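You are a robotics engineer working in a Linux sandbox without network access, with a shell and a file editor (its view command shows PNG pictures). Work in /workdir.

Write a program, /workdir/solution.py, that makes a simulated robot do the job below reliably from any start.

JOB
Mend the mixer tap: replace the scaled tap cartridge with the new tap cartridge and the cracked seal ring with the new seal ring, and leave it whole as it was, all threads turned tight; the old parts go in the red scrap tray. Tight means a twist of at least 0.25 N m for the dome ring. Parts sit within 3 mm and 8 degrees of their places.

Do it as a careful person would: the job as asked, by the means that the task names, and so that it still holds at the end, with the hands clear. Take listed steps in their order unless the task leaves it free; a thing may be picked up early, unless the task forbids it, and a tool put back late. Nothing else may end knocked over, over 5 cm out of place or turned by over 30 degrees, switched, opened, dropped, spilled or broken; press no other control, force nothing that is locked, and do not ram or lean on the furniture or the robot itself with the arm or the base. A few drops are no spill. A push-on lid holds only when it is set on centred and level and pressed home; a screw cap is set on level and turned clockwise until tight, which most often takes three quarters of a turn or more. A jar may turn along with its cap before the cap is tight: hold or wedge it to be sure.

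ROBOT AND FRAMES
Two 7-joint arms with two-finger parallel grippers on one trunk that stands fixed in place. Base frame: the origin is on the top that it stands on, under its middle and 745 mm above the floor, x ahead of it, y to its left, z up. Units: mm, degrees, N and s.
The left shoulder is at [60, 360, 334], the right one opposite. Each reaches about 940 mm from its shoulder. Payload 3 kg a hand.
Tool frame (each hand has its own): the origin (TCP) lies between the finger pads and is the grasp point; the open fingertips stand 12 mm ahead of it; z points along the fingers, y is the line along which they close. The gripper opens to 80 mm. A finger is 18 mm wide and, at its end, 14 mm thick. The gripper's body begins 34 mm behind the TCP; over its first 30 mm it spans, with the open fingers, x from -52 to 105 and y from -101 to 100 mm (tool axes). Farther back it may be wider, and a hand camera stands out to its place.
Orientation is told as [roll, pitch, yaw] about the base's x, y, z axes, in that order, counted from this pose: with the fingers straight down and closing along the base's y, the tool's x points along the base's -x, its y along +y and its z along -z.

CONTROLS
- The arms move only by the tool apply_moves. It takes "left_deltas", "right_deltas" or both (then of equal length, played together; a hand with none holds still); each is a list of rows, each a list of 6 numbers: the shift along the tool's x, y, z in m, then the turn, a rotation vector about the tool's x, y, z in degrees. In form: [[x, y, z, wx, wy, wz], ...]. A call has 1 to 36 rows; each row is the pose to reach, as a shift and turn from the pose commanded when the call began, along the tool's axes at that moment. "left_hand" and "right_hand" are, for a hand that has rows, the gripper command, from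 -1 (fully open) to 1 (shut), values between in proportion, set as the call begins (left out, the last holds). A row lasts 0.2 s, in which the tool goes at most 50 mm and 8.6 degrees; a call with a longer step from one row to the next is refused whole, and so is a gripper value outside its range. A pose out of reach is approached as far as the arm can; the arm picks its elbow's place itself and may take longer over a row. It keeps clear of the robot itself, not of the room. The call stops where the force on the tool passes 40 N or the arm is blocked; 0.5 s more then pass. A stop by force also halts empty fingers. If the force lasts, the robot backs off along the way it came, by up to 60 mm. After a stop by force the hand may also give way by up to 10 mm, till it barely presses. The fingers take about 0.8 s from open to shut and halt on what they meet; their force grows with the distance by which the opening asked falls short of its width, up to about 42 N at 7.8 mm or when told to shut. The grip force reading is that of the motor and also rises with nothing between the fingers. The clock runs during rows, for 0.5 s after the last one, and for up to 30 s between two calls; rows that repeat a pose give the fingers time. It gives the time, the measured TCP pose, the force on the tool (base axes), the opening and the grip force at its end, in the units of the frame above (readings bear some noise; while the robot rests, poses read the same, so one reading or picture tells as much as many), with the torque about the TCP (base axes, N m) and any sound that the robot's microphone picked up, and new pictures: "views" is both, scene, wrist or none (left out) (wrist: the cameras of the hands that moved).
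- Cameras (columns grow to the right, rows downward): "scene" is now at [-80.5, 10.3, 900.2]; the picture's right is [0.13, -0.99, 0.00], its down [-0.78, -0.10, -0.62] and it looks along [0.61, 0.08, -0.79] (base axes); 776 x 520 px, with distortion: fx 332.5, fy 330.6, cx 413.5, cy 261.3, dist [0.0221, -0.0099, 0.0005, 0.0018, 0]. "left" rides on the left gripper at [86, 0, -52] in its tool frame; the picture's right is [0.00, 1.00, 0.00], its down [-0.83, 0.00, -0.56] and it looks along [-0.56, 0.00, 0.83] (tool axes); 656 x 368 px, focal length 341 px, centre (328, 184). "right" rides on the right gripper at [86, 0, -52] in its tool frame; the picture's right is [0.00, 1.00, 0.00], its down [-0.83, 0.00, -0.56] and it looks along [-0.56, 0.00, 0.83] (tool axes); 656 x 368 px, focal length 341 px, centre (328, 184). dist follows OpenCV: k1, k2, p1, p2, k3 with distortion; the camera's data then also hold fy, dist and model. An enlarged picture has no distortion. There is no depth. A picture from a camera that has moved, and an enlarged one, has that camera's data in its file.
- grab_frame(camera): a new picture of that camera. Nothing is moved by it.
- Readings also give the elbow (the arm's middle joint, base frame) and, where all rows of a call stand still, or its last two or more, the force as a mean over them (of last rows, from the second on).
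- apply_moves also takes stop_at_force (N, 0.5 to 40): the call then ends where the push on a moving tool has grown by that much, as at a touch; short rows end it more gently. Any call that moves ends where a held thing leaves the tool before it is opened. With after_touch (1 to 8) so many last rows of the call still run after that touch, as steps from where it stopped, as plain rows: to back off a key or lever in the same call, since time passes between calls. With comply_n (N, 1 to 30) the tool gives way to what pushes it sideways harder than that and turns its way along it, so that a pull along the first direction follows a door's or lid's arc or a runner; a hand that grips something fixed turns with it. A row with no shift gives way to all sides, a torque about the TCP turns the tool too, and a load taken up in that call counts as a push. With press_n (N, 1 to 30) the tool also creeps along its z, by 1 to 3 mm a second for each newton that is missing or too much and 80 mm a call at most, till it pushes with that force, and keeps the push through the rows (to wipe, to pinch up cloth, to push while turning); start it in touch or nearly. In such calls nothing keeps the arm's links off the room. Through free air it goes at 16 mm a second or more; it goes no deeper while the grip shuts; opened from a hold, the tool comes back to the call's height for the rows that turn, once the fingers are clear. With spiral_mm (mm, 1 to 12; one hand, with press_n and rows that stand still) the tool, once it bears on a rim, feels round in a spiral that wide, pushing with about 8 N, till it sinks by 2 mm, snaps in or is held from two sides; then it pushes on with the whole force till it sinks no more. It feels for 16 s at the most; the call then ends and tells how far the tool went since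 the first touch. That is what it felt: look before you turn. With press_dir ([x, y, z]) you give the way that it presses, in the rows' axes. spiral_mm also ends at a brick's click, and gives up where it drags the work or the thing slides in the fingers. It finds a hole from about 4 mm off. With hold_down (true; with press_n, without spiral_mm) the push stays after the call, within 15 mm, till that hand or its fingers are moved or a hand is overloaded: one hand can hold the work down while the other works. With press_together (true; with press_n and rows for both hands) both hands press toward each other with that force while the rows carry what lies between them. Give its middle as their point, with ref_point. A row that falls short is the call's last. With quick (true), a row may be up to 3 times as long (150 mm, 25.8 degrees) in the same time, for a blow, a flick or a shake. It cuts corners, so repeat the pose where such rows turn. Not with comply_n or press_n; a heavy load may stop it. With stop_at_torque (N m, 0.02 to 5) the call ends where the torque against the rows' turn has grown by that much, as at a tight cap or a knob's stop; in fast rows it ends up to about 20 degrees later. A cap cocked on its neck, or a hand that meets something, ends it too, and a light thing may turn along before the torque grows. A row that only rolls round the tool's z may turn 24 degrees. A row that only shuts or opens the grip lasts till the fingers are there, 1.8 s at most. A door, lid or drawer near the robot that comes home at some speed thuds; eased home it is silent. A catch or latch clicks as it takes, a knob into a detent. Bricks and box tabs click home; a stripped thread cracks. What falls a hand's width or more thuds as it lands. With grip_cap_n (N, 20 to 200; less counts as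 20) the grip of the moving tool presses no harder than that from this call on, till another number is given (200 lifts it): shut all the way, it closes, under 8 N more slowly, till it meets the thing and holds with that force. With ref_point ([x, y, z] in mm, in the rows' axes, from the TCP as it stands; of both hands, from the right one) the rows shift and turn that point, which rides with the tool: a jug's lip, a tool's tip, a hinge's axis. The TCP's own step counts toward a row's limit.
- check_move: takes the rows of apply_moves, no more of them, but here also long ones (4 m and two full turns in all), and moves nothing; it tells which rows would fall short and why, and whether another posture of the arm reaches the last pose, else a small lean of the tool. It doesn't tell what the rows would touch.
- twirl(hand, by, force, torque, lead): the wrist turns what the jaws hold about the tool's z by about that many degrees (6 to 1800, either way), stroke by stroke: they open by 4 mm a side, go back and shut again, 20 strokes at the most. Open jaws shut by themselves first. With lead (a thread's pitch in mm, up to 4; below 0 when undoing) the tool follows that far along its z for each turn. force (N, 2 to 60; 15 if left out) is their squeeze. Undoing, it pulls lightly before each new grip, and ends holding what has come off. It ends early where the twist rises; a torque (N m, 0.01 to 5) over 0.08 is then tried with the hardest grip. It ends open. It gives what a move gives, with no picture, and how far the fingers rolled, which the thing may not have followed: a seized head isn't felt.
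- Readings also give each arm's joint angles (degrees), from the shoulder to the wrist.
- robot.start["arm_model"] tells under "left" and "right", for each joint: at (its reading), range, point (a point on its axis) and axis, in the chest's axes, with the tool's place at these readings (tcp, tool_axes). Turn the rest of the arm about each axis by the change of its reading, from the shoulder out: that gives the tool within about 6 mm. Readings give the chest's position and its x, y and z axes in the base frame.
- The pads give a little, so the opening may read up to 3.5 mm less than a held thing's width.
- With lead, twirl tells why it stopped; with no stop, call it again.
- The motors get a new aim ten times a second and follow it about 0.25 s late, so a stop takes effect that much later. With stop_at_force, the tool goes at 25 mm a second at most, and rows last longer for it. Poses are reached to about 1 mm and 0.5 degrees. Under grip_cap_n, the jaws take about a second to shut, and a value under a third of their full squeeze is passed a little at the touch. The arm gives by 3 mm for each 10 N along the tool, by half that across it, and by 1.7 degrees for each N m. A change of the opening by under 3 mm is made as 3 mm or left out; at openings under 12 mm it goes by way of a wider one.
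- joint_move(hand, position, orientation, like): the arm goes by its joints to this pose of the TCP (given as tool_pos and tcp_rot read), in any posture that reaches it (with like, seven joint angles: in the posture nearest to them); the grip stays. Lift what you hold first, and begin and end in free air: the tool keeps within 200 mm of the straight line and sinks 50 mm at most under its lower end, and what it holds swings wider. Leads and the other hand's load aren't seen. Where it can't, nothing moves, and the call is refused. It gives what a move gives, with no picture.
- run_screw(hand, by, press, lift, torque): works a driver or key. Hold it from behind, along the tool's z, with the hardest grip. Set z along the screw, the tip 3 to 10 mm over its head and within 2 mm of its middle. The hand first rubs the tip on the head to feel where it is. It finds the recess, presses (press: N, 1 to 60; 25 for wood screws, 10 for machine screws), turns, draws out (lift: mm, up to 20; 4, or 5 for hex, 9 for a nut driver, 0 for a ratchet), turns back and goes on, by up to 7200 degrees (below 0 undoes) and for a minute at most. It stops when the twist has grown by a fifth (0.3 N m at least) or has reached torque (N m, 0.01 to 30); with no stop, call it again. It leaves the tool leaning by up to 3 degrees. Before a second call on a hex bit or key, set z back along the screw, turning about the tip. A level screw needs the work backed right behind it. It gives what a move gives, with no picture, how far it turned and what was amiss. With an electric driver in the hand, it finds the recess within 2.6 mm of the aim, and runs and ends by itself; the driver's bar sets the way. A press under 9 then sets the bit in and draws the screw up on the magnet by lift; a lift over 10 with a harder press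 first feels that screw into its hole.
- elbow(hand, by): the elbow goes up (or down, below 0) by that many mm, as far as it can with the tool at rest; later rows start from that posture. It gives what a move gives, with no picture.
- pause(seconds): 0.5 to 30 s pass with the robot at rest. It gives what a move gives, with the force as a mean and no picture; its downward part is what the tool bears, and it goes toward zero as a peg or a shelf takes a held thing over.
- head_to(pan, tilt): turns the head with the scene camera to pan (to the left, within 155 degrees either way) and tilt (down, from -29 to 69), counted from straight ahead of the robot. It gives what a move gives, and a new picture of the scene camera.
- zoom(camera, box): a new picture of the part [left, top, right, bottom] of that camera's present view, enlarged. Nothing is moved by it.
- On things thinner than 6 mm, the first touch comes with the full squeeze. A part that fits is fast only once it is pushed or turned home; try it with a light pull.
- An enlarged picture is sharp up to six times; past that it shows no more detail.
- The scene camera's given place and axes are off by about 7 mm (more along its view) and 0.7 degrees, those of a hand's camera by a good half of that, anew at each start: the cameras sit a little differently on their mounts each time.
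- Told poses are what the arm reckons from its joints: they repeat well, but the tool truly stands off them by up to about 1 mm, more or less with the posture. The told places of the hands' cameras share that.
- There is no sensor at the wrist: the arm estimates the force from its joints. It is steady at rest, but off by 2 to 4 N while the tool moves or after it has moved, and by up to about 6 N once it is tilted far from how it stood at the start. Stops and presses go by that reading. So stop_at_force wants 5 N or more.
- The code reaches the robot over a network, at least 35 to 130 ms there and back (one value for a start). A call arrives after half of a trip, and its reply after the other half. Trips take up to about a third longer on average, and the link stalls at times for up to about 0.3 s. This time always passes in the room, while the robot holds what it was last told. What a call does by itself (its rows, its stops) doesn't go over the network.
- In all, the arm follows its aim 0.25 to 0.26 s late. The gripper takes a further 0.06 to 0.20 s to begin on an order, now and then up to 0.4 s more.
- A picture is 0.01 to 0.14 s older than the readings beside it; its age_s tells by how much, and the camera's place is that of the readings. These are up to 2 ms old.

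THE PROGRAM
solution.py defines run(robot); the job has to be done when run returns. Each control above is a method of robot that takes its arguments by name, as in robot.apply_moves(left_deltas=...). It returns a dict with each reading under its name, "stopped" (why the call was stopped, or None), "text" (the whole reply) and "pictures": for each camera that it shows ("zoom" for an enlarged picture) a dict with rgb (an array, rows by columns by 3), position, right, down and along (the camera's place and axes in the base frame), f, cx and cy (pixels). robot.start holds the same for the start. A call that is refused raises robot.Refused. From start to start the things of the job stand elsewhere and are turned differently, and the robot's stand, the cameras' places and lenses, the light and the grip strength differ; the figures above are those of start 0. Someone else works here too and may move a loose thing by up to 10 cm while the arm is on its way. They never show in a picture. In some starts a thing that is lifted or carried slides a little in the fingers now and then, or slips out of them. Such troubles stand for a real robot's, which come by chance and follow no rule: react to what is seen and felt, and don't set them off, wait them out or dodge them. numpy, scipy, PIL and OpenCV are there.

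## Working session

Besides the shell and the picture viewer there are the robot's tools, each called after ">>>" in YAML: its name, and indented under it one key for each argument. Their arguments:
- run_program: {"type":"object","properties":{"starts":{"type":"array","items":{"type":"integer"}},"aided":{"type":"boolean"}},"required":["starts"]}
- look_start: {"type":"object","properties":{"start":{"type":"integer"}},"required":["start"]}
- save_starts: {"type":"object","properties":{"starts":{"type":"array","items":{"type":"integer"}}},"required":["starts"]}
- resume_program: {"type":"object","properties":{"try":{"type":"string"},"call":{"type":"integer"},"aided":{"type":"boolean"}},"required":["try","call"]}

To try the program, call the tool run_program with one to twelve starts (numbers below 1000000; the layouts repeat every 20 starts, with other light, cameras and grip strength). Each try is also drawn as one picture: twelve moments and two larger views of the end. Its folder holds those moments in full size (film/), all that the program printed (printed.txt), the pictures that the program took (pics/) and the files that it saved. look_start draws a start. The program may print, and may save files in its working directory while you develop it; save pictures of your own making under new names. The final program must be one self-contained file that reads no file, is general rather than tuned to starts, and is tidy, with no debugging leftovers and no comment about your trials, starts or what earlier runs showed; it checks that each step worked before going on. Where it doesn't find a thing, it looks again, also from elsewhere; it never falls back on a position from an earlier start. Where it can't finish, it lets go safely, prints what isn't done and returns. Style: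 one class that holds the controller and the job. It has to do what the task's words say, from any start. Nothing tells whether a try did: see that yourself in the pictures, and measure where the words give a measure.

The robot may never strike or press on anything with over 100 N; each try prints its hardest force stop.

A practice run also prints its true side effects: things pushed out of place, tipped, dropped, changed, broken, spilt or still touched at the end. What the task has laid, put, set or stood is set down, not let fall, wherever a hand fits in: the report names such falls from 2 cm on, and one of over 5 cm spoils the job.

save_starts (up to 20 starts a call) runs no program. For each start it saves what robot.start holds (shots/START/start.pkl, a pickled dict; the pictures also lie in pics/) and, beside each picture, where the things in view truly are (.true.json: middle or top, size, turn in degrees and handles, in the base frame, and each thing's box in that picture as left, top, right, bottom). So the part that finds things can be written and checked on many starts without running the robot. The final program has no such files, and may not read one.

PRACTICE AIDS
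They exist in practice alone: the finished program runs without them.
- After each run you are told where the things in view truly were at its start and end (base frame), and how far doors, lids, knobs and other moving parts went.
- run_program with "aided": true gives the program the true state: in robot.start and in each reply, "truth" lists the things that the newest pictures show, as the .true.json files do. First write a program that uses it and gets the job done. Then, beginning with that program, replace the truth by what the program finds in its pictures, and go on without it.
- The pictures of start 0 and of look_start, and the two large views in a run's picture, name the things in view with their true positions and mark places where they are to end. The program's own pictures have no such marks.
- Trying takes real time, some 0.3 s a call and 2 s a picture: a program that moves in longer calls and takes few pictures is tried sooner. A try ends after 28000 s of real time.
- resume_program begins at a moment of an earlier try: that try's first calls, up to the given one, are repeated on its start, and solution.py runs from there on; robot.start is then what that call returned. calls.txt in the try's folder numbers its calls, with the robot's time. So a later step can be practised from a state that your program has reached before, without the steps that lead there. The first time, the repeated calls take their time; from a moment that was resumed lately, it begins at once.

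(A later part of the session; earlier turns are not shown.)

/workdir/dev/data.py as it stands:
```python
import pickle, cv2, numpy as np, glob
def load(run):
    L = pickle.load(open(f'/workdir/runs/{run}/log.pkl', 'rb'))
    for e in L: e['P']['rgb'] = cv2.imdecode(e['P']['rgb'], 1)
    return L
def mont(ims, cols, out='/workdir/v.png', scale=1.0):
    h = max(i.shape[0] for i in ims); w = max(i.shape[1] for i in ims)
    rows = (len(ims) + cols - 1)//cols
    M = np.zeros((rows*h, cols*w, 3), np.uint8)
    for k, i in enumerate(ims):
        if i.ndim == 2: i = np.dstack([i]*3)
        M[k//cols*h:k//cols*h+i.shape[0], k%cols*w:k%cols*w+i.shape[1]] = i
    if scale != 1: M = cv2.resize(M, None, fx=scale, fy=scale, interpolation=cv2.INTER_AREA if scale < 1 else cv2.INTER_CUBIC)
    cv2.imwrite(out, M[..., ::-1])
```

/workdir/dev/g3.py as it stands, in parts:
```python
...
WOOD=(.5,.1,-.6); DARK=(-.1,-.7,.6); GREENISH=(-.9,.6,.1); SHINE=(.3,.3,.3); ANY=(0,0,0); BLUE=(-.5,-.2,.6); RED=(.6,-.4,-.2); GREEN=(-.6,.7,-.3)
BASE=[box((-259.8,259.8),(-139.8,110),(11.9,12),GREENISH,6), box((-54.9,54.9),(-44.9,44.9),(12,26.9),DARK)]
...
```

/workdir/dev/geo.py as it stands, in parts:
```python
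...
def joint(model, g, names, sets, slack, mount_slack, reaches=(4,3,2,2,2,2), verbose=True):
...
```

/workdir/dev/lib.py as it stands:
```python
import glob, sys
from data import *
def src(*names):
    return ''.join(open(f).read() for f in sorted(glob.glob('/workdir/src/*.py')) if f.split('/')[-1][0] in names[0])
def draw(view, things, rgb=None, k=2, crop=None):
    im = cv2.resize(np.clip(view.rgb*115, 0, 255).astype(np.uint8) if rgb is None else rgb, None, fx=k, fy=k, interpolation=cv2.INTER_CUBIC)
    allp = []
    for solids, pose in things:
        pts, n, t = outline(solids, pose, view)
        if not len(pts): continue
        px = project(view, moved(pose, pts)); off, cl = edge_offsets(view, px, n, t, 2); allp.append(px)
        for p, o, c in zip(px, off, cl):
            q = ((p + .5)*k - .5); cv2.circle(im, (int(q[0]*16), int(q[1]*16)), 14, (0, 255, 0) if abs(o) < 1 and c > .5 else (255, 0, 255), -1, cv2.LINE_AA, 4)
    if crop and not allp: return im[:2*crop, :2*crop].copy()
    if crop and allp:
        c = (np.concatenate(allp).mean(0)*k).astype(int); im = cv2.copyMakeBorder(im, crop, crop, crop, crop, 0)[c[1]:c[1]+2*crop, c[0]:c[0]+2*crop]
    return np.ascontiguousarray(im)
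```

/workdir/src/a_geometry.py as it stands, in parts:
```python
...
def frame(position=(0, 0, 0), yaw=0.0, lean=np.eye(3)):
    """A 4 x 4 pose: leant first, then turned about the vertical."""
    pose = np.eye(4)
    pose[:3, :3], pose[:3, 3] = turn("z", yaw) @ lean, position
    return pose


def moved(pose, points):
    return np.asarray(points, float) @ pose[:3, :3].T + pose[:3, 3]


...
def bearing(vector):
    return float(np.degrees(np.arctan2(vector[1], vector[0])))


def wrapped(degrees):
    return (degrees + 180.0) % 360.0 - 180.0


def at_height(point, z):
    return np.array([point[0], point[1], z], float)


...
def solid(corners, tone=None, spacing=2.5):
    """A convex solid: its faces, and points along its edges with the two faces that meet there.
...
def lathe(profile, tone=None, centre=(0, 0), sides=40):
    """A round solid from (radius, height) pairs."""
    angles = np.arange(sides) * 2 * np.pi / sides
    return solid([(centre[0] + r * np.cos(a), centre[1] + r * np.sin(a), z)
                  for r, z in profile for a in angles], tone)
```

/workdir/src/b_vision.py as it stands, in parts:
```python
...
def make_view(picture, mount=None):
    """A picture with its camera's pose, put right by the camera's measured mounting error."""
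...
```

View /workdir/v.png

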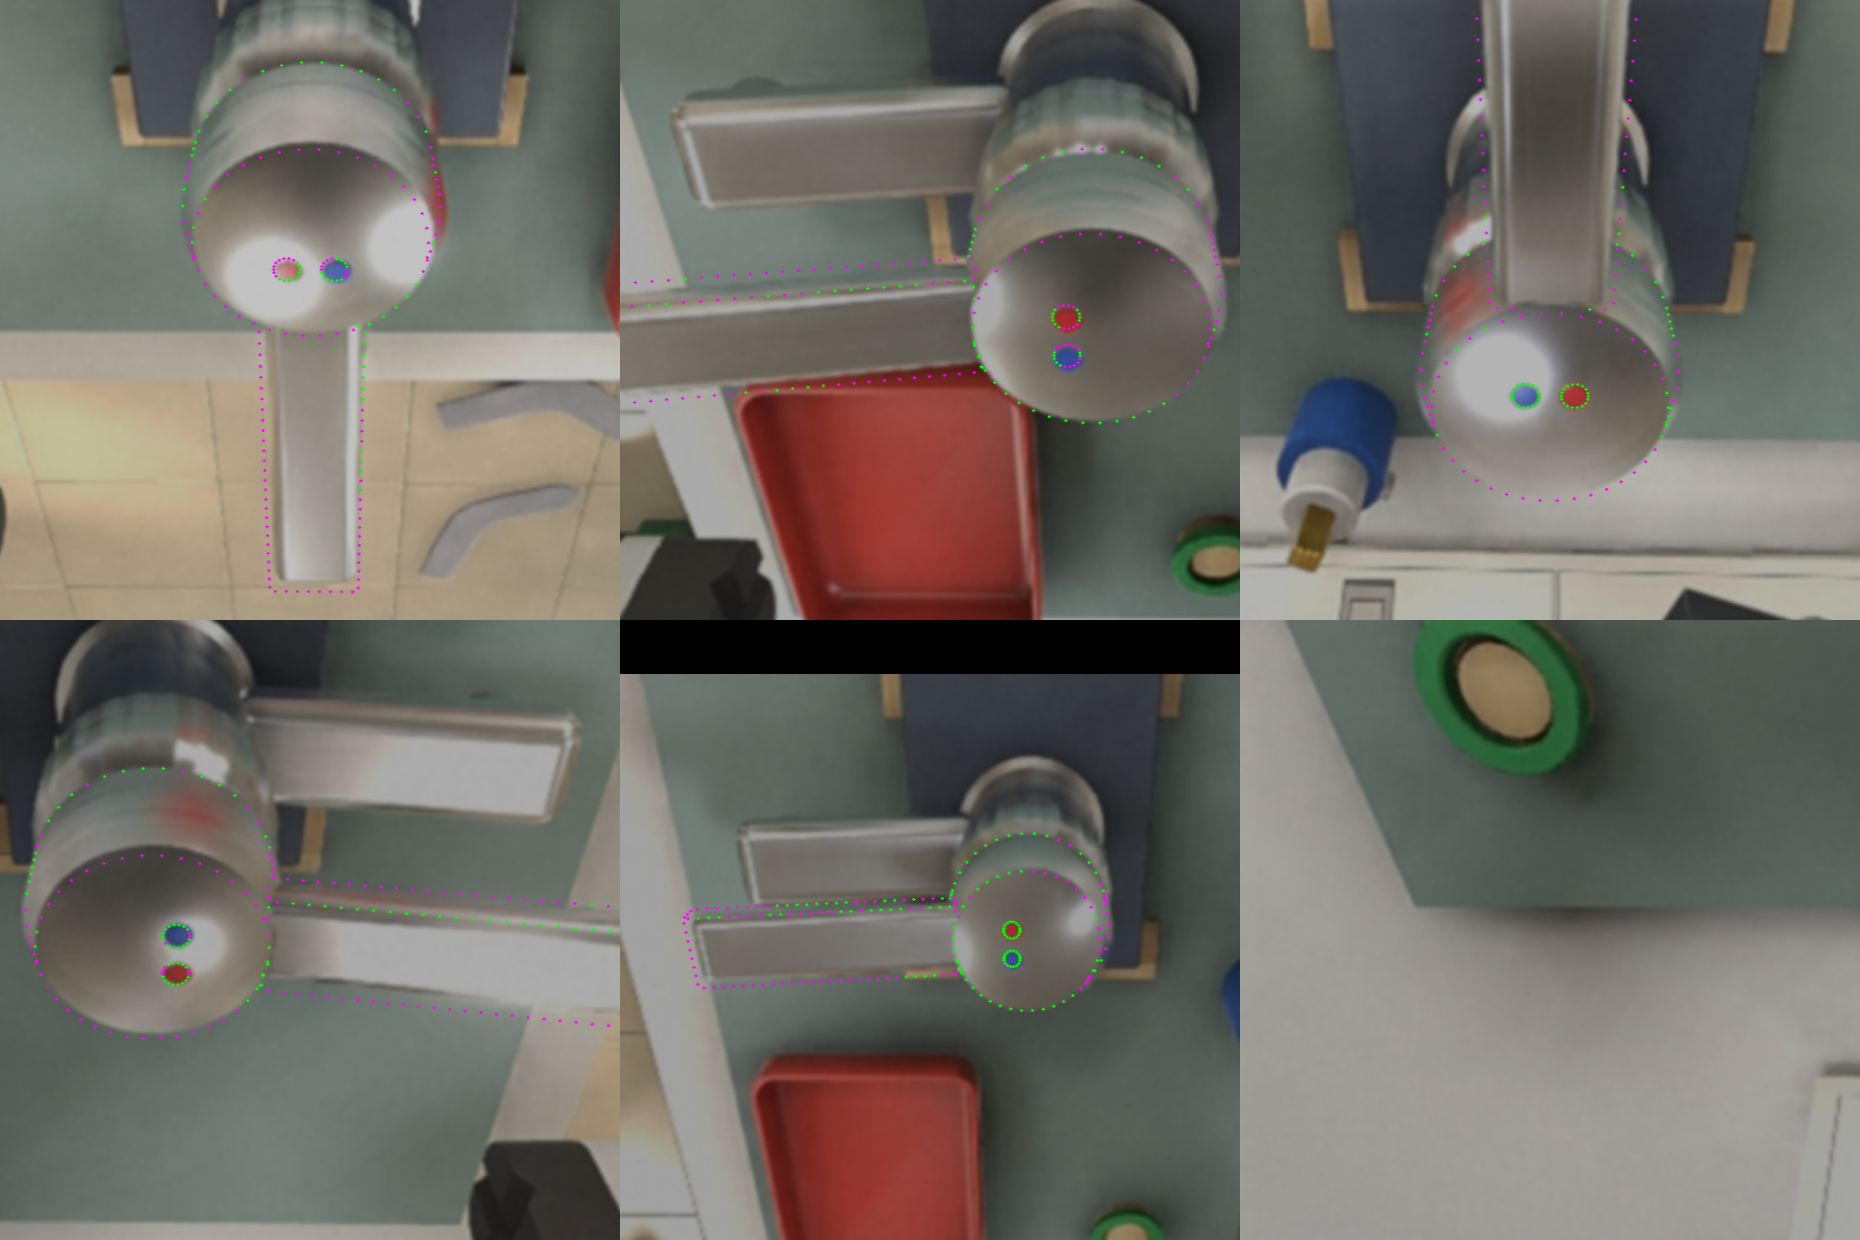

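```bash
cd /workdir/dev && cat > g5.py <<'EOF'
__name__='x'; exec(open('g3.py').read())
C=pickle.load(open('cal.pkl','rb')); Z6=np.zeros(6); WHITE=(.5,.2,-.1); BRASS=(.4,.3,-.7)
def V(S,*tags): return [make_view(*S['views']['right',k]) for k in tags if ('right',k) in S['views']]
def lever(g):
    return [lathe([(g['r0'],0),(g['r1'],g['z1']),(g['r2'],g['z2'])],ANY),
            solid([(a*g['w'],y,z+t) for a in(-1,1) for y,z in((-19,g['h0']),(-g['l'],g['h1'])) for t in(0,-g['t'])],ANY),
            lathe([(g['dr'],g['dz']),(g['dr'],g['dz']+.5)],RED,(-g['dx'],-g['dy']),16),lathe([(g['dr'],g['dz']),(g['dr'],g['dz']+.5)],BLUE,(g['dx'],-g['dy']),16)]
g=dict(r0=22.5,r1=22.4,z1=14,r2=19.8,z2=23,w=8.7,h0=21.5,h1=31.5,l=86,t=6,dr=2.2,dx=4,dy=4,dz=24)
sets=[dict(pose=S['tap']@frame((0,0,115)),views=V(S,'tap-45','tap45','tap135','tap225','high45','high135')) for s,S in C.items() if s not in (7,11,12)]
joint(lever,g,[k for k in g if k!='z1'],sets,[1,1,0,0,0,1],Z6,(5,3,2,2),)
ims=[draw(v,[(lever(g),sets[1]['pose'])],k=2.5,crop=220) for v in sets[1]['views'][:4]]
def cart(g):
    return [lathe([(g['r'],0),(g['r'],g['h'])],BLUE),lathe([(g['nr'],g['h']),(g['nr'],g['nh']-1),(g['nr']-1,g['nh'])],WHITE),
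            box((-g['s'],g['s']),(-g['s'],g['s']),(g['nh'],g['sh']),BRASS,1.5),box((-g['kw'],g['kw']),(-17,-g['kr']),(g['k0'],g['k1']),WHITE,1)]
g=dict(r=17.5,h=32,nr=11.5,nh=50,s=4.2,sh=68,kw=2.2,kr=20.5,k0=23,k1=32)
sets=[]
for s,S in C.items():
    if s in (7,11,12): continue
    t=S['T']['tap cartridge']; vs=V(S,'cart135','cart225','seal','tap135')
    for v in vs: v.screens=[(BASE[-3:],S['tap'])]
    p,sc=fit(cart(g),frame(at_height(t['centre'],12),t['yaw']),vs,[3,3,0,0,0,2]); sets.append(dict(pose=p,views=vs,t=t))
joint(cart,g,list(g),sets,[1,1,0,0,0,2],Z6,(3,2,2,2))
print([round(wrapped(bearing(S['pose'][:3,0])-S['t']['yaw']),1) for S in sets])
ims+=[draw(sets[i]['views'][j],[(cart(g),sets[i]['pose'])],k=4,crop=220) for i,j in((1,0),(1,1),(7,1),(8,0))]
def seal(g): return [lathe([(g['r']-g['c'],0),(g['r'],g['c']),(g['r'],g['h']-g['c']),(g['r']-g['c'],g['h'])],GREEN),lathe([(g['sr'],-8),(g['sr'],0)],WOOD),lathe([(g['pr'],6),(g['pr'],6.1)],ANY)]
g=dict(r=18.5,c=.8,h=6,sr=16.5,pr=13.5)
sets=[]
for s,S in C.items():
    t=S['T']['seal ring']; vs=V(S,'cart135','cart225','seal','tray')
    p,sc=fit(seal(g),frame(at_height(t['centre'],20)),vs,[3,3,0,0,0,0]); sets.append(dict(pose=p,views=vs)); print(moved(np.linalg.inv(S['tap']),p[:3,3]).round(1),end=' ')
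joint(seal,g,['r','h','sr','pr'],sets,[1,1,0,0,0,0],Z6,(3,2,2))
ims+=[draw(sets[i]['views'][j],[(seal(g),sets[i]['pose'])],k=4,crop=220) for i,j in((1,2),(3,2))]
def rounded(a,b,r,z): return [(sx*(a-r+r*np.cos(t)),sy*(b-r+r*np.sin(t)),z) for sx in(-1,1) for sy in(-1,1) for t in np.linspace(0,np.pi/2,5)]
def tray(g): return [solid(rounded(g['a'],g['b'],g['r'],g['h'])+rounded(g['a'],g['b'],g['r'],g['h']-3)+rounded(g['a0'],g['b0'],g['r'],0),RED,4)]
g=dict(a=70,b=50,r=10,h=25,a0=67,b0=47)
sets=[]
for s,S in C.items():
    t=S['T']['scrap tray']; vs=V(S,'high45','tap135','tray','tap-45')
    for v in vs: v.screens=[(BASE[-3:],S['tap'])]
    p,sc=fit(tray(g),frame(at_height(t['centre'],12),t['yaw']),vs,[3,3,0,0,0,2]); sets.append(dict(pose=p,views=vs))
joint(tray,g,list(g),sets,[1,1,0,0,0,1],Z6,(3,2,2))
ims+=[draw(sets[i]['views'][j],[(tray(g),sets[i]['pose'])],k=1.6,crop=220) for i,j in((1,2),(3,0))]
mont(ims,4)
EOF
python g5.py
```

```text
5 {'r0': 22.73, 'r1': 22.63, 'r2': 19.8, 'z2': 22.24, 'w': 8.32, 'h0': 21.08, 'h1': 31.08, 'l': 85.46, 't': 6.33, 'dr': 2.14, 'dx': 4.05, 'dy': 4.08, 'dz': 24.22} 0.618
3 {'r0': 22.81, 'r1': 22.79, 'r2': 19.88, 'z2': 22.23, 'w': 8.31, 'h0': 20.86, 'h1': 30.86, 'l': 85.24, 't': 6.22, 'dr': 2.15, 'dx': 4.04, 'dy': 4.07, 'dz': 24.2} 0.673
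2 {'r0': 22.85, 'r1': 22.9, 'r2': 19.93, 'z2': 22.24, 'w': 8.28, 'h0': 20.73, 'h1': 30.73, 'l': 85.11, 't': 6.1, 'dr': 2.16, 'dx': 4.04, 'dy': 4.07, 'dz': 24.19} 0.691
2 {'r0': 22.87, 'r1': 22.96, 'r2': 19.98, 'z2': 22.24, 'w': 8.26, 'h0': 20.64, 'h1': 30.64, 'l': 85.05, 't': 6.01, 'dr': 2.16, 'dx': 4.04, 'dy': 4.07, 'dz': 24.19} 0.692
sd {'r0': 0.58, 'r1': 0.58, 'r2': 0.58, 'z2': 0.03, 'w': 0.02, 'h0': 0.71, 'h1': 0.71, 'l': 0.06, 't': 0.07, 'dr': 0.02, 'dx': 0.02, 'dy': 0.03, 'dz': 0.03}
3 {'r': 17.17, 'h': 32.17, 'nr': 12.05, 'nh': 49.98, 's': 3.94, 'sh': 67.63, 'kw': 2.37, 'kr': 20.1, 'k0': 23.06, 'k1': 32.0} 0.754
2 {'r': 17.17, 'h': 32.18, 'nr': 12.05, 'nh': 49.96, 's': 3.95, 'sh': 67.63, 'kw': 2.46, 'kr': 20.14, 'k0': 23.09, 'k1': 31.91} 0.753
2 {'r': 17.18, 'h': 32.17, 'nr': 12.05, 'nh': 49.97, 's': 3.95, 'sh': 67.63, 'kw': 2.46, 'kr': 20.15, 'k0': 23.1, 'k1': 31.88} 0.755
2 {'r': 17.18, 'h': 32.17, 'nr': 12.05, 'nh': 49.97, 's': 3.95, 'sh': 67.63, 'kw': 2.46, 'kr': 20.15, 'k0': 23.11, 'k1': 31.87} 0.755
sd {'r': 0.02, 'h': 0.08, 'nr': 0.03, 'nh': 0.08, 's': 0.02, 'sh': 0.08, 'kw': 0.08, 'kr': 0.08, 'k0': 0.26, 'k1': 0.18}
[0.1, 0.2, 0.4, 1.1, 0.2, 0.4, 0.1, -0.6, 0.7]
[205.6  50.4  20. ] [204.9  51.   20. ] [205.3  50.7  20. ] [205.1  49.5  20. ] [204.9  49.6  20. ] [205.4  50.4  20. ] [205.2  49.4  20. ] [204.7  49.7  20. ] [205.3  50.4  20. ] [205.3  49.6  20. ] [205.   50.8  20. ] [205.1  49.6  20. ] 3 {'r': 18.81, 'h': 6.68, 'sr': 16.13, 'pr': 12.67} 0.778
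2 {'r': 18.99, 'h': 5.96, 'sr': 16.48, 'pr': 12.67} 0.816
2 {'r': 18.88, 'h': 6.41, 'sr': 16.24, 'pr': 12.47} 0.774
sd {'r': 0.03, 'h': 0.1, 'sr': 0.09, 'pr': 0.03}
3 {'a': 70.12, 'b': 50.14, 'r': 11.74, 'h': 23.98, 'a0': 66.83, 'b0': 47.72} 0.795
2 {'a': 70.14, 'b': 50.15, 'r': 11.88, 'h': 24.01, 'a0': 66.87, 'b0': 48.23} 0.782
2 {'a': 70.12, 'b': 50.13, 'r': 11.89, 'h': 24.05, 'a0': 66.89, 'b0': 48.69} 0.79
sd {'a': 0.05, 'b': 0.05, 'r': 0.16, 'h': 0.08, 'a0': 0.07, 'b0': 0.07}
```

View /workdir/v.png

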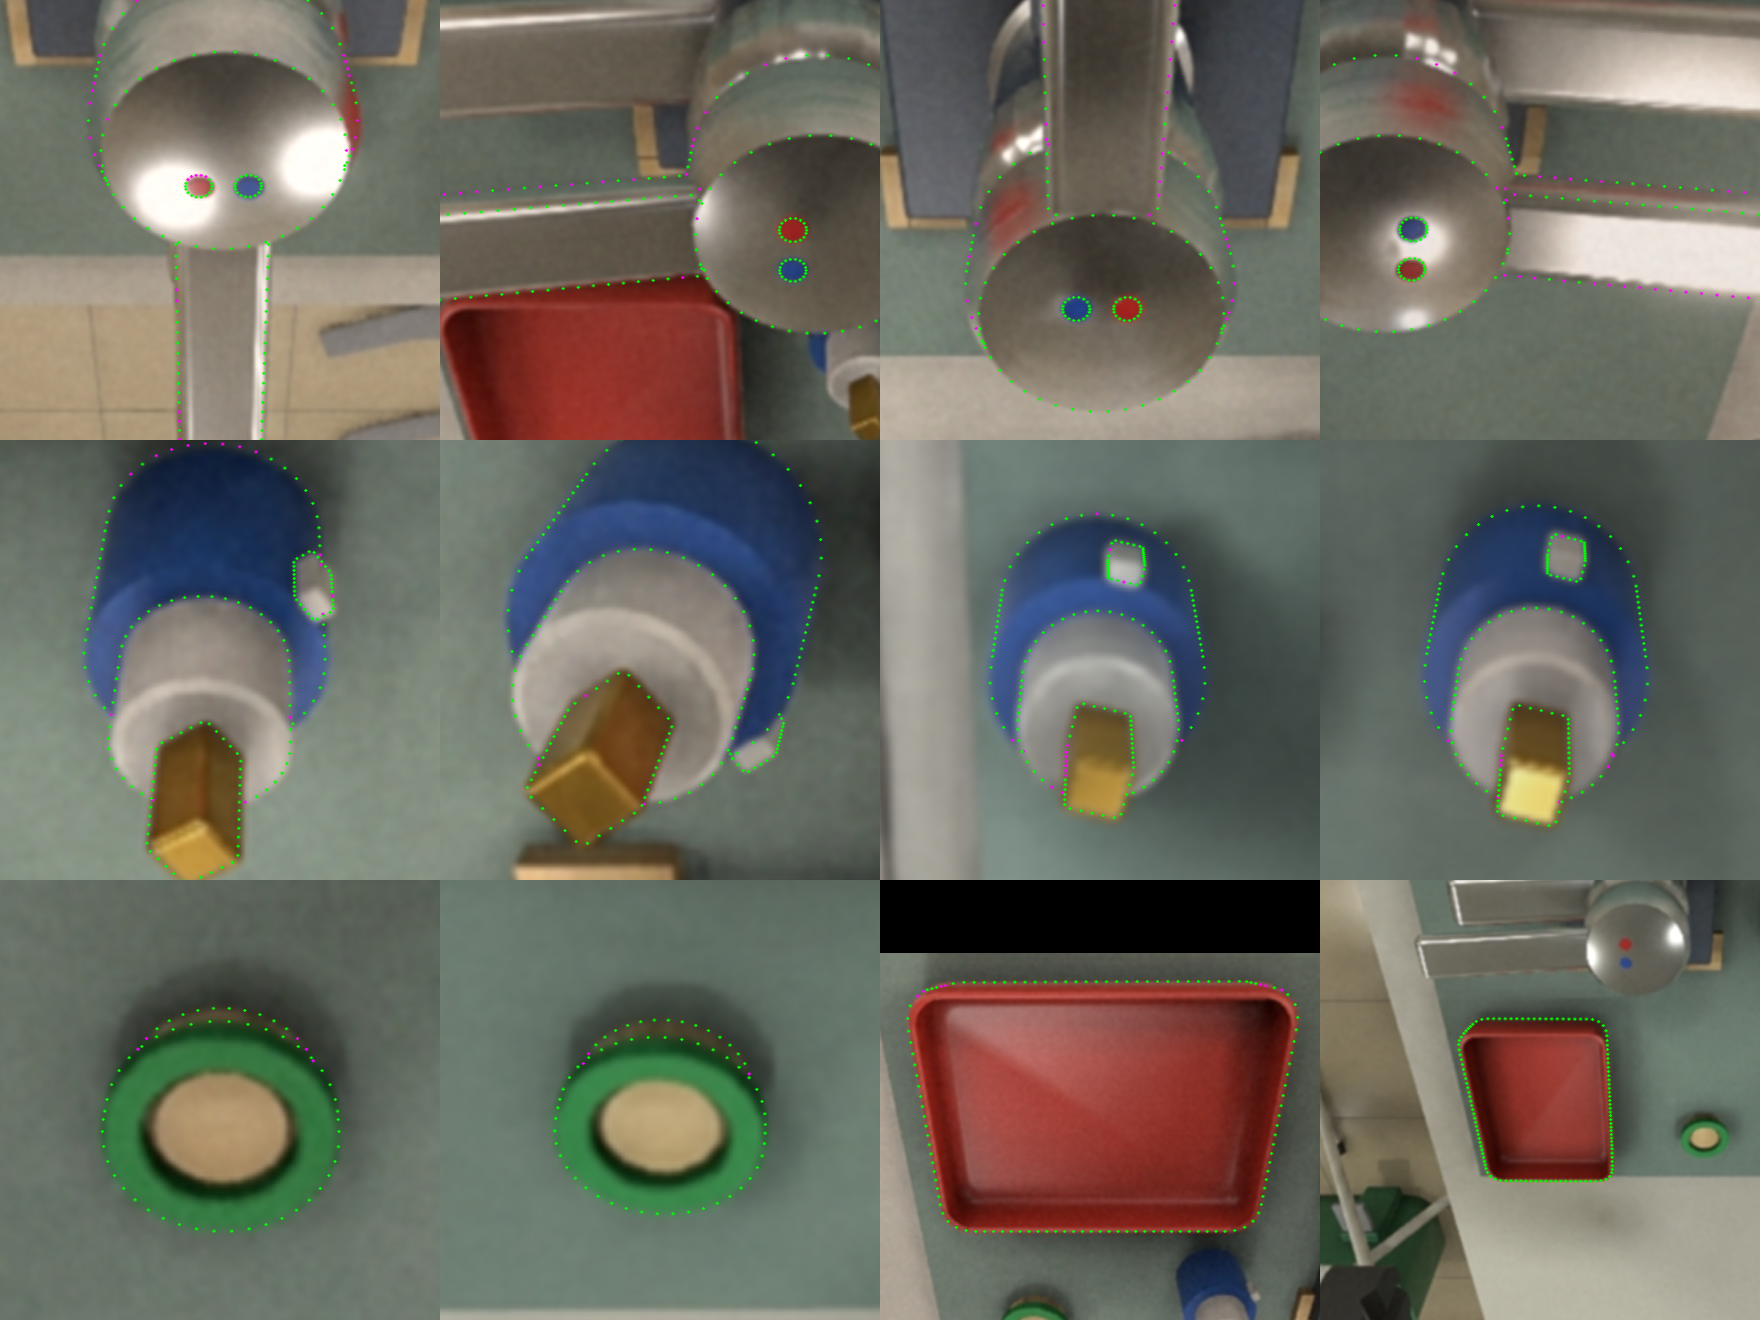

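```bash
cd /workdir/dev && ls ../runs/009_start2/*.png ../runs/011_start2/*.png ../runs/015_start2/*.png | xargs -n1 basename | tr '\n' ' '; cat >> data.py <<'EOF'
import json
def pics(run):
    out = []
    for f in sorted(glob.glob(f'/workdir/runs/{run}/pics/*.png')):
        try: P = json.load(open(f[:-4] + '.json'))
        except FileNotFoundError: continue
        P = {k: np.array(v) if isinstance(v, list) else v for k, v in P.items()}; P['rgb'] = cv2.imread(f)[..., ::-1].copy(); P['name'] = f.split('/')[-1][:-4]; out.append(P)
    return out
def label(im, t):
    im = np.ascontiguousarray(im); cv2.putText(im, str(t), (4, 22), 0, .7, (255, 255, 0), 2); return im
EOF
python -c "
from data import *
ims=[]
for r in ('009_start2','015_start2'):
    for P in pics(r):
        if P['rgb'].shape[0]==368: ims.append(label(P['rgb'],r[:3]+' '+P['name']+' %.0f'%P['position'][2]))
print(len(ims)); mont(ims[:30],6,scale=.48)"
```

```text
film.png s0.png s1.png s2.png s3.png s4.png s5.png s6.png a0.png a1.png a2.png a3.png a4.png a5.png film.png a2.png a3.png a4.png a5.png a6.png a7.png a8.png c0.png film.png o0.png o1.png o2.png s8.png 21
```

View /workdir/v.png

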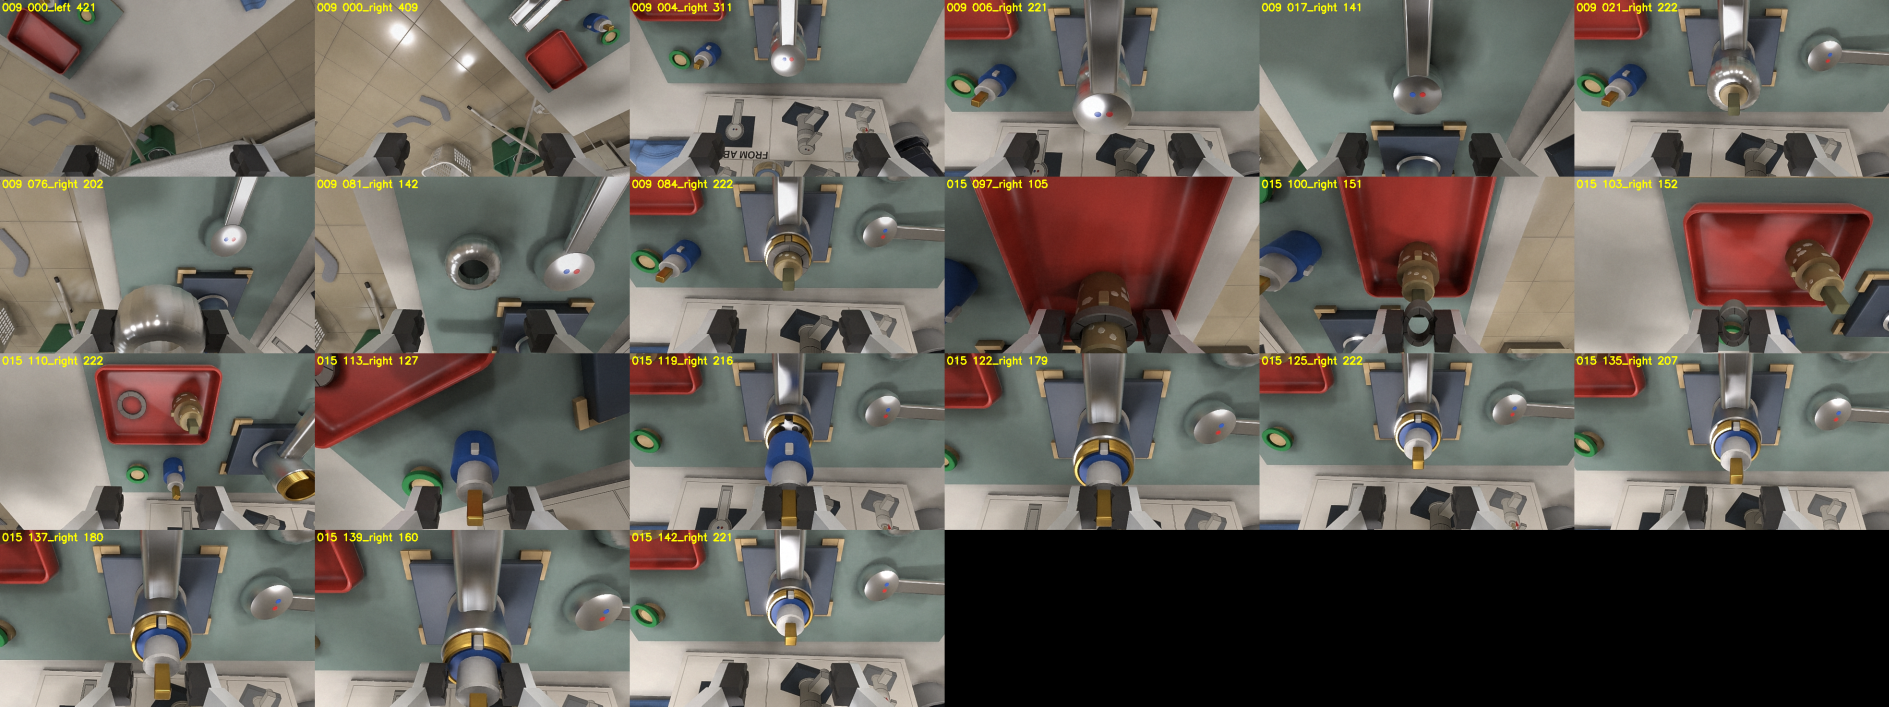

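```bash
cd /workdir/dev && cat > g6.py <<'EOF'
__name__='x'; exec(open('g3.py').read())
Z6=np.zeros(6); WHITE=(.5,.2,-.1); BRASS=(.4,.3,-.7)
P={r[:3]+'_'+p['name'][:3]:p for r in('009_start2','015_start2','017_start2','020_start2') for p in pics(r) if 'right' in p['name']}
print(list(P))
tap=frame((431.4,21.6,0),45)
V=[make_view(P[k]) for k in ('009_004','009_006','009_017','009_021','009_076','009_081','009_084')]
tap,sc=fit(BASE,tap,V,[5,5,0,0,0,2],(20,12,8,5,3,2,2),[4,4,5,.5,.5,.5]); E=np.linalg.inv(V[0].told)@V[0].pose; print(sc,tap[:3,3],E[:3,3])
v=lambda k: make_view(P[k],E)
def T(k): return fit(BASE,tap,[v(k)],[2,2,0,0,0,1],(4,3,2,2))[0]
def dome(g): return [lathe([(23.5,0),(24.5,1.5),(24.5,12),(23.5,16),(21,20.5),(17,23.3),(14,24)],ANY),lathe([(13,24),(13,24.1)],ANY)]
def body(g): return [lathe([(g['r'],32),(g['r'],g['z0'])],ANY),lathe([(g['br'],g['z0']),(g['br'],96)],BRASS),solid([(a*g['w'],y,z+t) for a in(-1,1) for y,z in((-20,g['h0']),(-g['l'],g['h1'])) for t in(0,-g['t'])],ANY),lathe([(8,60),(8,72)],ANY,(0,-84))]
g=dict(r=23.5,z0=85,br=21,w=11,h0=76,h1=84,l=97,t=14)
ims=[draw(v('009_021'),[(dome(g),T('009_021')@frame((0,0,86)))],k=3,crop=230)]
dp,sc=fit(dome(g),frame((406.5,-118.5,12)),[v('009_081')],[3,3,0,0,0,0]); print(dp[:3,3],sc)
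ims+=[draw(v('009_081'),[(dome(g),dp)],k=3,crop=230),draw(v('020_163'),[(dome(g),T('020_163')@frame((0,0,86)))],k=3,crop=230),draw(v('020_165'),[(dome(g),T('020_165')@frame((0,0,86)))],k=3,crop=230)]
ims+=[draw(v(k),[(body(g),T(k))],k=2,crop=230) for k in('015_125','015_110','017_125','017_127') if k in P]
ims+=[cv2.resize(P['009_084']['rgb'][70:270,230:430],(460,460),interpolation=cv2.INTER_CUBIC),cv2.resize(P['015_110']['rgb'][30:190,200:360],(460,460),interpolation=cv2.INTER_CUBIC),cv2.resize(P['015_110']['rgb'][30:190,320:480],(460,460),interpolation=cv2.INTER_CUBIC),cv2.resize(P['015_110']['rgb'][130:330,456:656],(460,460),interpolation=cv2.INTER_CUBIC)]
mont(ims,4)
EOF
python g6.py
```

```text
['009_000', '009_004', '009_006', '009_017', '009_021', '009_076', '009_081', '009_084', '015_097', '015_100', '015_103', '015_110', '015_113', '015_119', '015_122', '015_125', '015_135', '015_137', '015_139', '015_142', '017_131', '017_137', '017_139', '017_141', '017_143', '017_146', '017_150', '017_155', '017_157', '017_159', '020_198', '020_200', '020_202', '020_205', '020_206', '020_209', '020_211', '020_212', '020_213', '020_214', '020_216', '020_217', '020_218', '020_219', '020_220', '020_221', '020_222', '020_223', '020_224', '020_228']
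0.6359141608618184 [431.23385556  22.08511681   0.        ] [-1.58258097  3.88661572  1.46505293]
[ 407.00526294 -117.21981583   12.        ] 0.5559917750748427Traceback (most recent call last):
  File "/workdir/dev/g6.py", line 15, in <module>
    ims+=[draw(v('009_081'),[(dome(g),dp)],k=3,crop=230),draw(v('020_163'),[(dome(g),T('020_163')@frame((0,0,86)))],k=3,crop=230),draw(v('020_165'),[(dome(g),T('020_165')@frame((0,0,86)))],k=3,crop=230)]
                                                              ~^^^^^^^^^^^
  File "/workdir/dev/g6.py", line 8, in <lambda>
    v=lambda k: make_view(P[k],E)
                          ~^^^
KeyError: '020_163'
```

View /workdir/v.png

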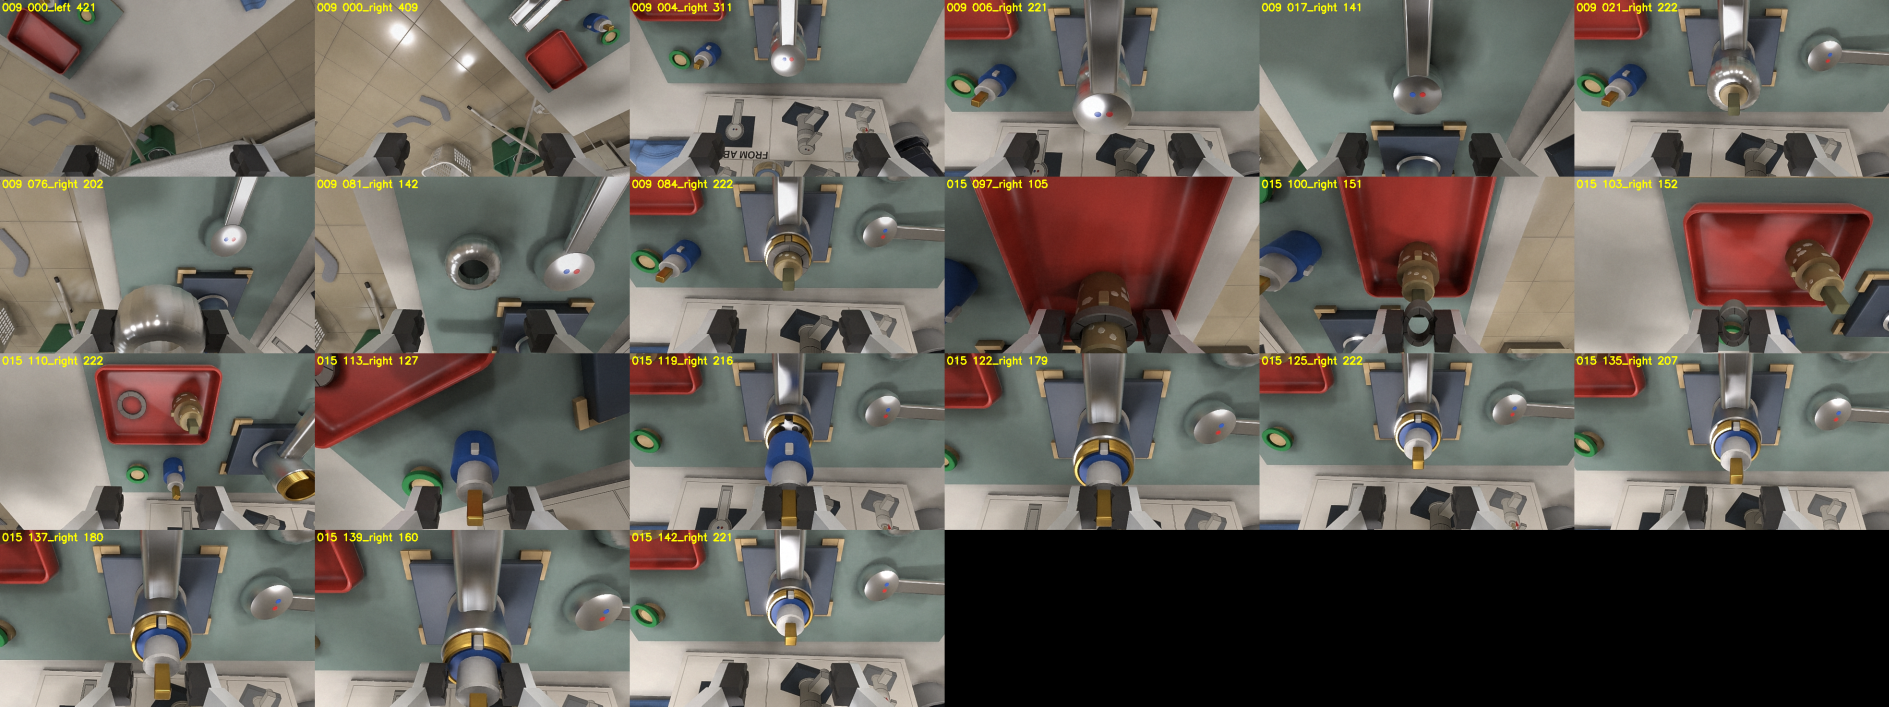

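```bash
cd /workdir/dev && sed -i "s/020_163/020_198/g; s/020_165/020_200/g; s/'017_125','017_127'/'017_155','017_159'/; /^print(list/d" g6.py && python g6.py
```

```text
0.6359141608618184 [431.23385556  22.08511681   0.        ] [-1.58258097  3.88661572  1.46505293]
[ 407.00526294 -117.21981583   12.        ] 0.5559917750748427
```

View /workdir/v.png

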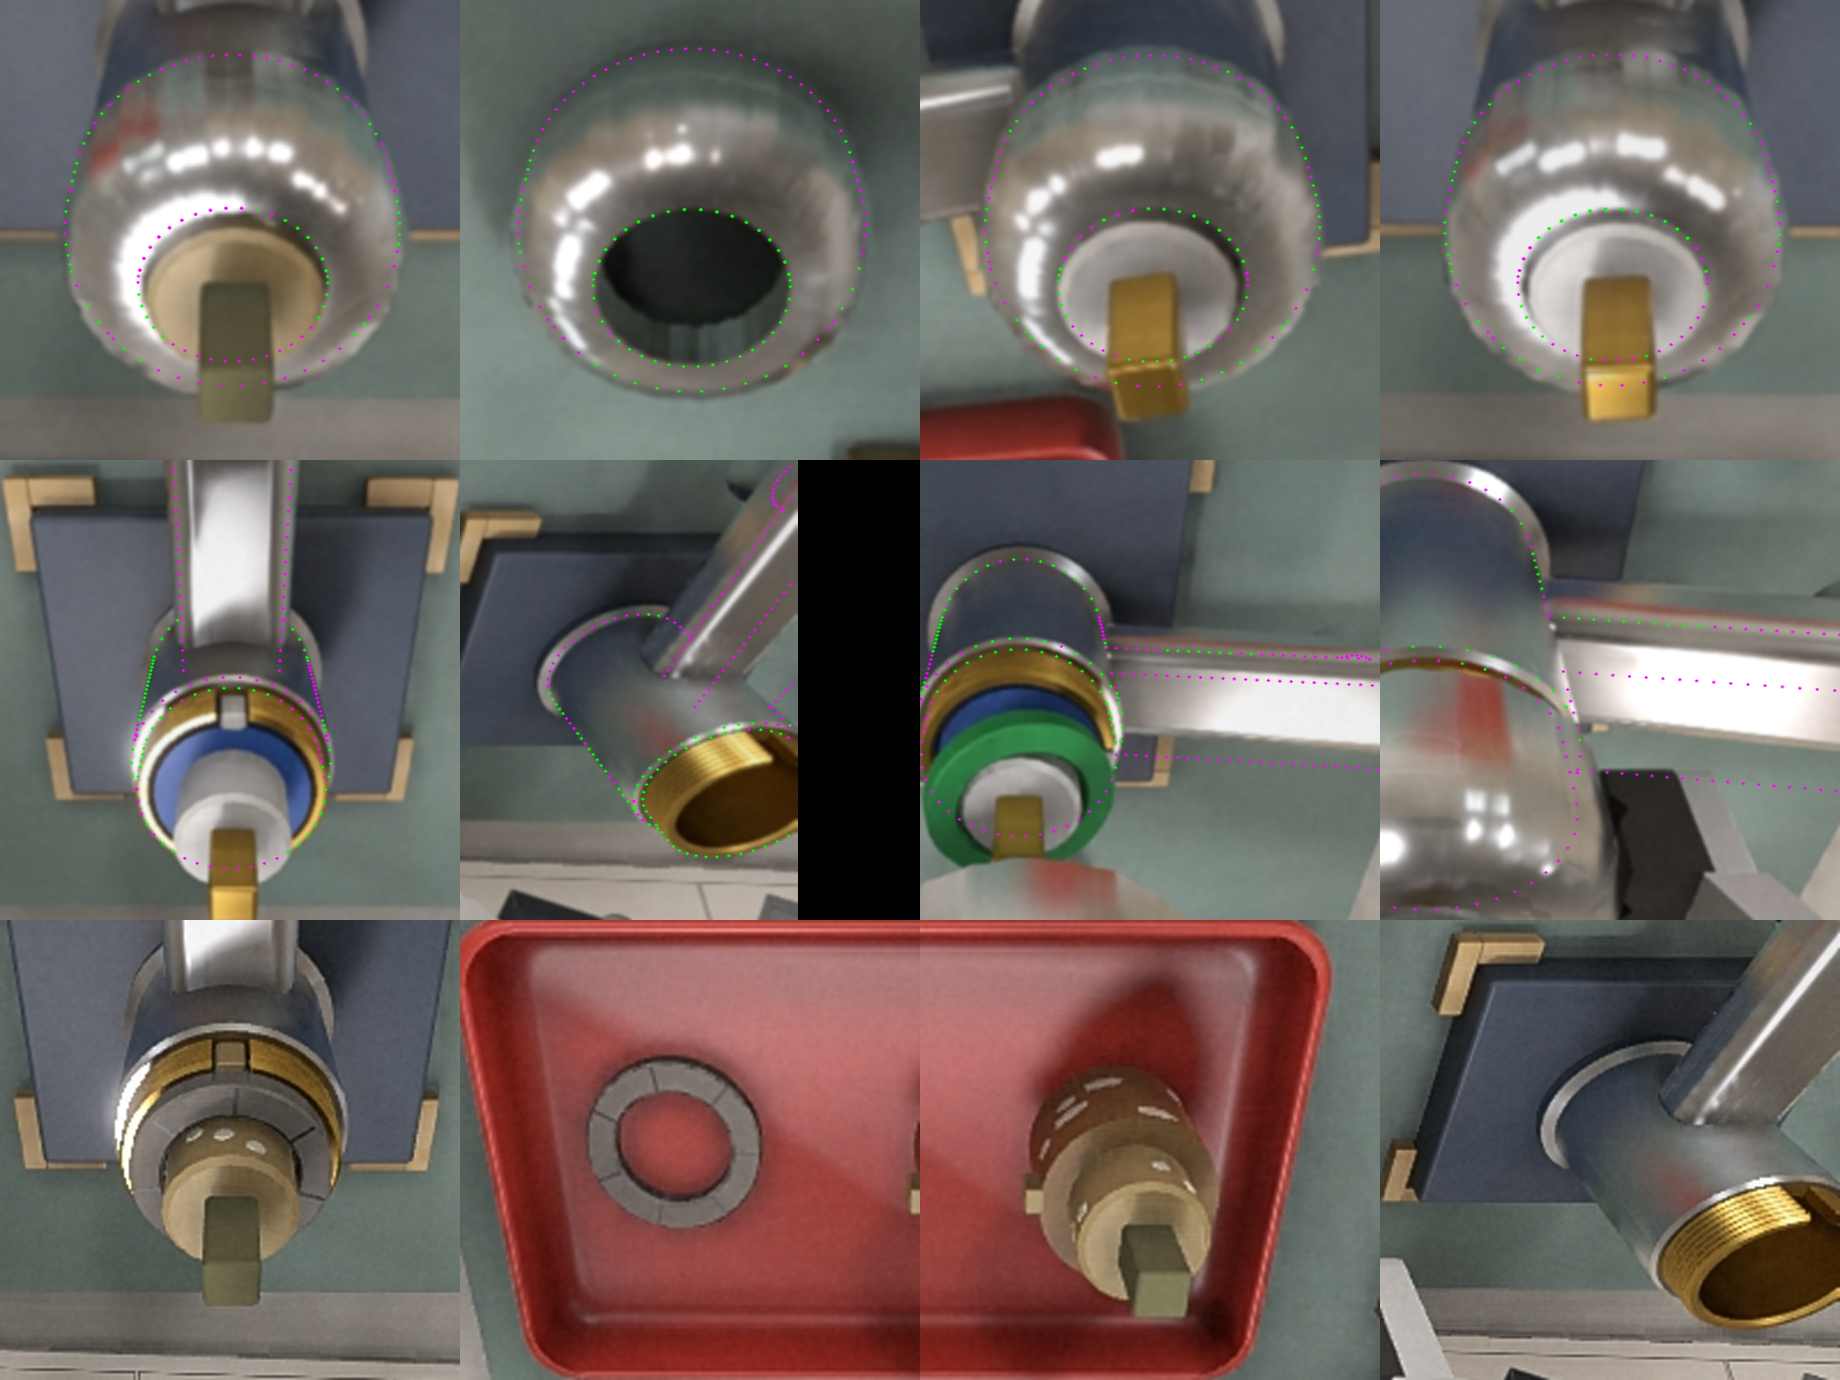

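```bash
cd /workdir/dev && cat > g7.py <<'EOF'
__name__='x'; exec(open('g3.py').read())
C=pickle.load(open('cal.pkl','rb')); Z6=np.zeros(6)
def V(S,*tags): return [make_view(*S['views']['right',k]) for k in tags if ('right',k) in S['views']]
def body(g): return [lathe([(24.5,32),(24.5,138)]),solid([(a*g['w'],y,z+t) for a in(-1,1) for y,z in((-20,g['h0']),(-g['l'],g['h1'])) for t in(0,-g['t'])],ANY)]
g=dict(w=12,h0=68,h1=74,l=97,t=14)
sets=[dict(pose=S['tap'],views=V(S,'tap45','tap225','high45','tray')) for s,S in C.items() if s not in (7,11,12)]
joint(body,g,list(g),sets,[.1,.1,0,0,0,.1],Z6,(8,5,3,2,2))
ims=[draw(v,[(body(g),sets[1]['pose'])],k=3,crop=230) for v in sets[1]['views']]
def leaf(g): return [solid([(a*210,y+t*.89,z-t*.45) for a in(-1,1) for y,z in((-g['y0'],g['z0']),(g['y1'],265)) for t in(0,2)],ANY,8)]
g=dict(y0=96,y1=39,z0=2)
mont(ims,4,'/tmp/a.png'); ims=[]
for s in (0,1,8,13):
    S=C[s]; t=S['T']['mixer tap leaflet']; p=frame(at_height(t['centre'],0),t['yaw'])
    ims.append(draw(V(S,'high135')[0],[(leaf(g),p)],k=1.4))
    P=load(f'024_start{s}')[0]['P']; ims.append(draw(make_view(P),[(leaf(g),p)],k=2.5)[500:1015+150,500:1418][:515])
mont(ims,2,'/tmp/b.png')
a=cv2.imread('/tmp/a.png'); b=cv2.imread('/tmp/b.png')[:1030]; cv2.imwrite('/workdir/v.png',np.vstack([a[:,:1836],b[:,:1836]]))
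EOF
python g7.py
```

```text
8 {'w': 11.05, 'h0': 67.42, 'h1': 73.42, 'l': 93.86, 't': 13.92} 0.374
5 {'w': 10.86, 'h0': 67.22, 'h1': 73.22, 'l': 93.34, 't': 14.03} 0.451
3 {'w': 10.87, 'h0': 67.14, 'h1': 73.14, 'l': 93.32, 't': 14.0} 0.502
2 {'w': 10.93, 'h0': 67.07, 'h1': 73.07, 'l': 93.35, 't': 13.8} 0.529
2 {'w': 11.0, 'h0': 67.0, 'h1': 73.0, 'l': 93.38, 't': 13.54} 0.533
sd {'w': 0.03, 'h0': 0.71, 'h1': 0.71, 'l': 0.06, 't': 0.12}
```

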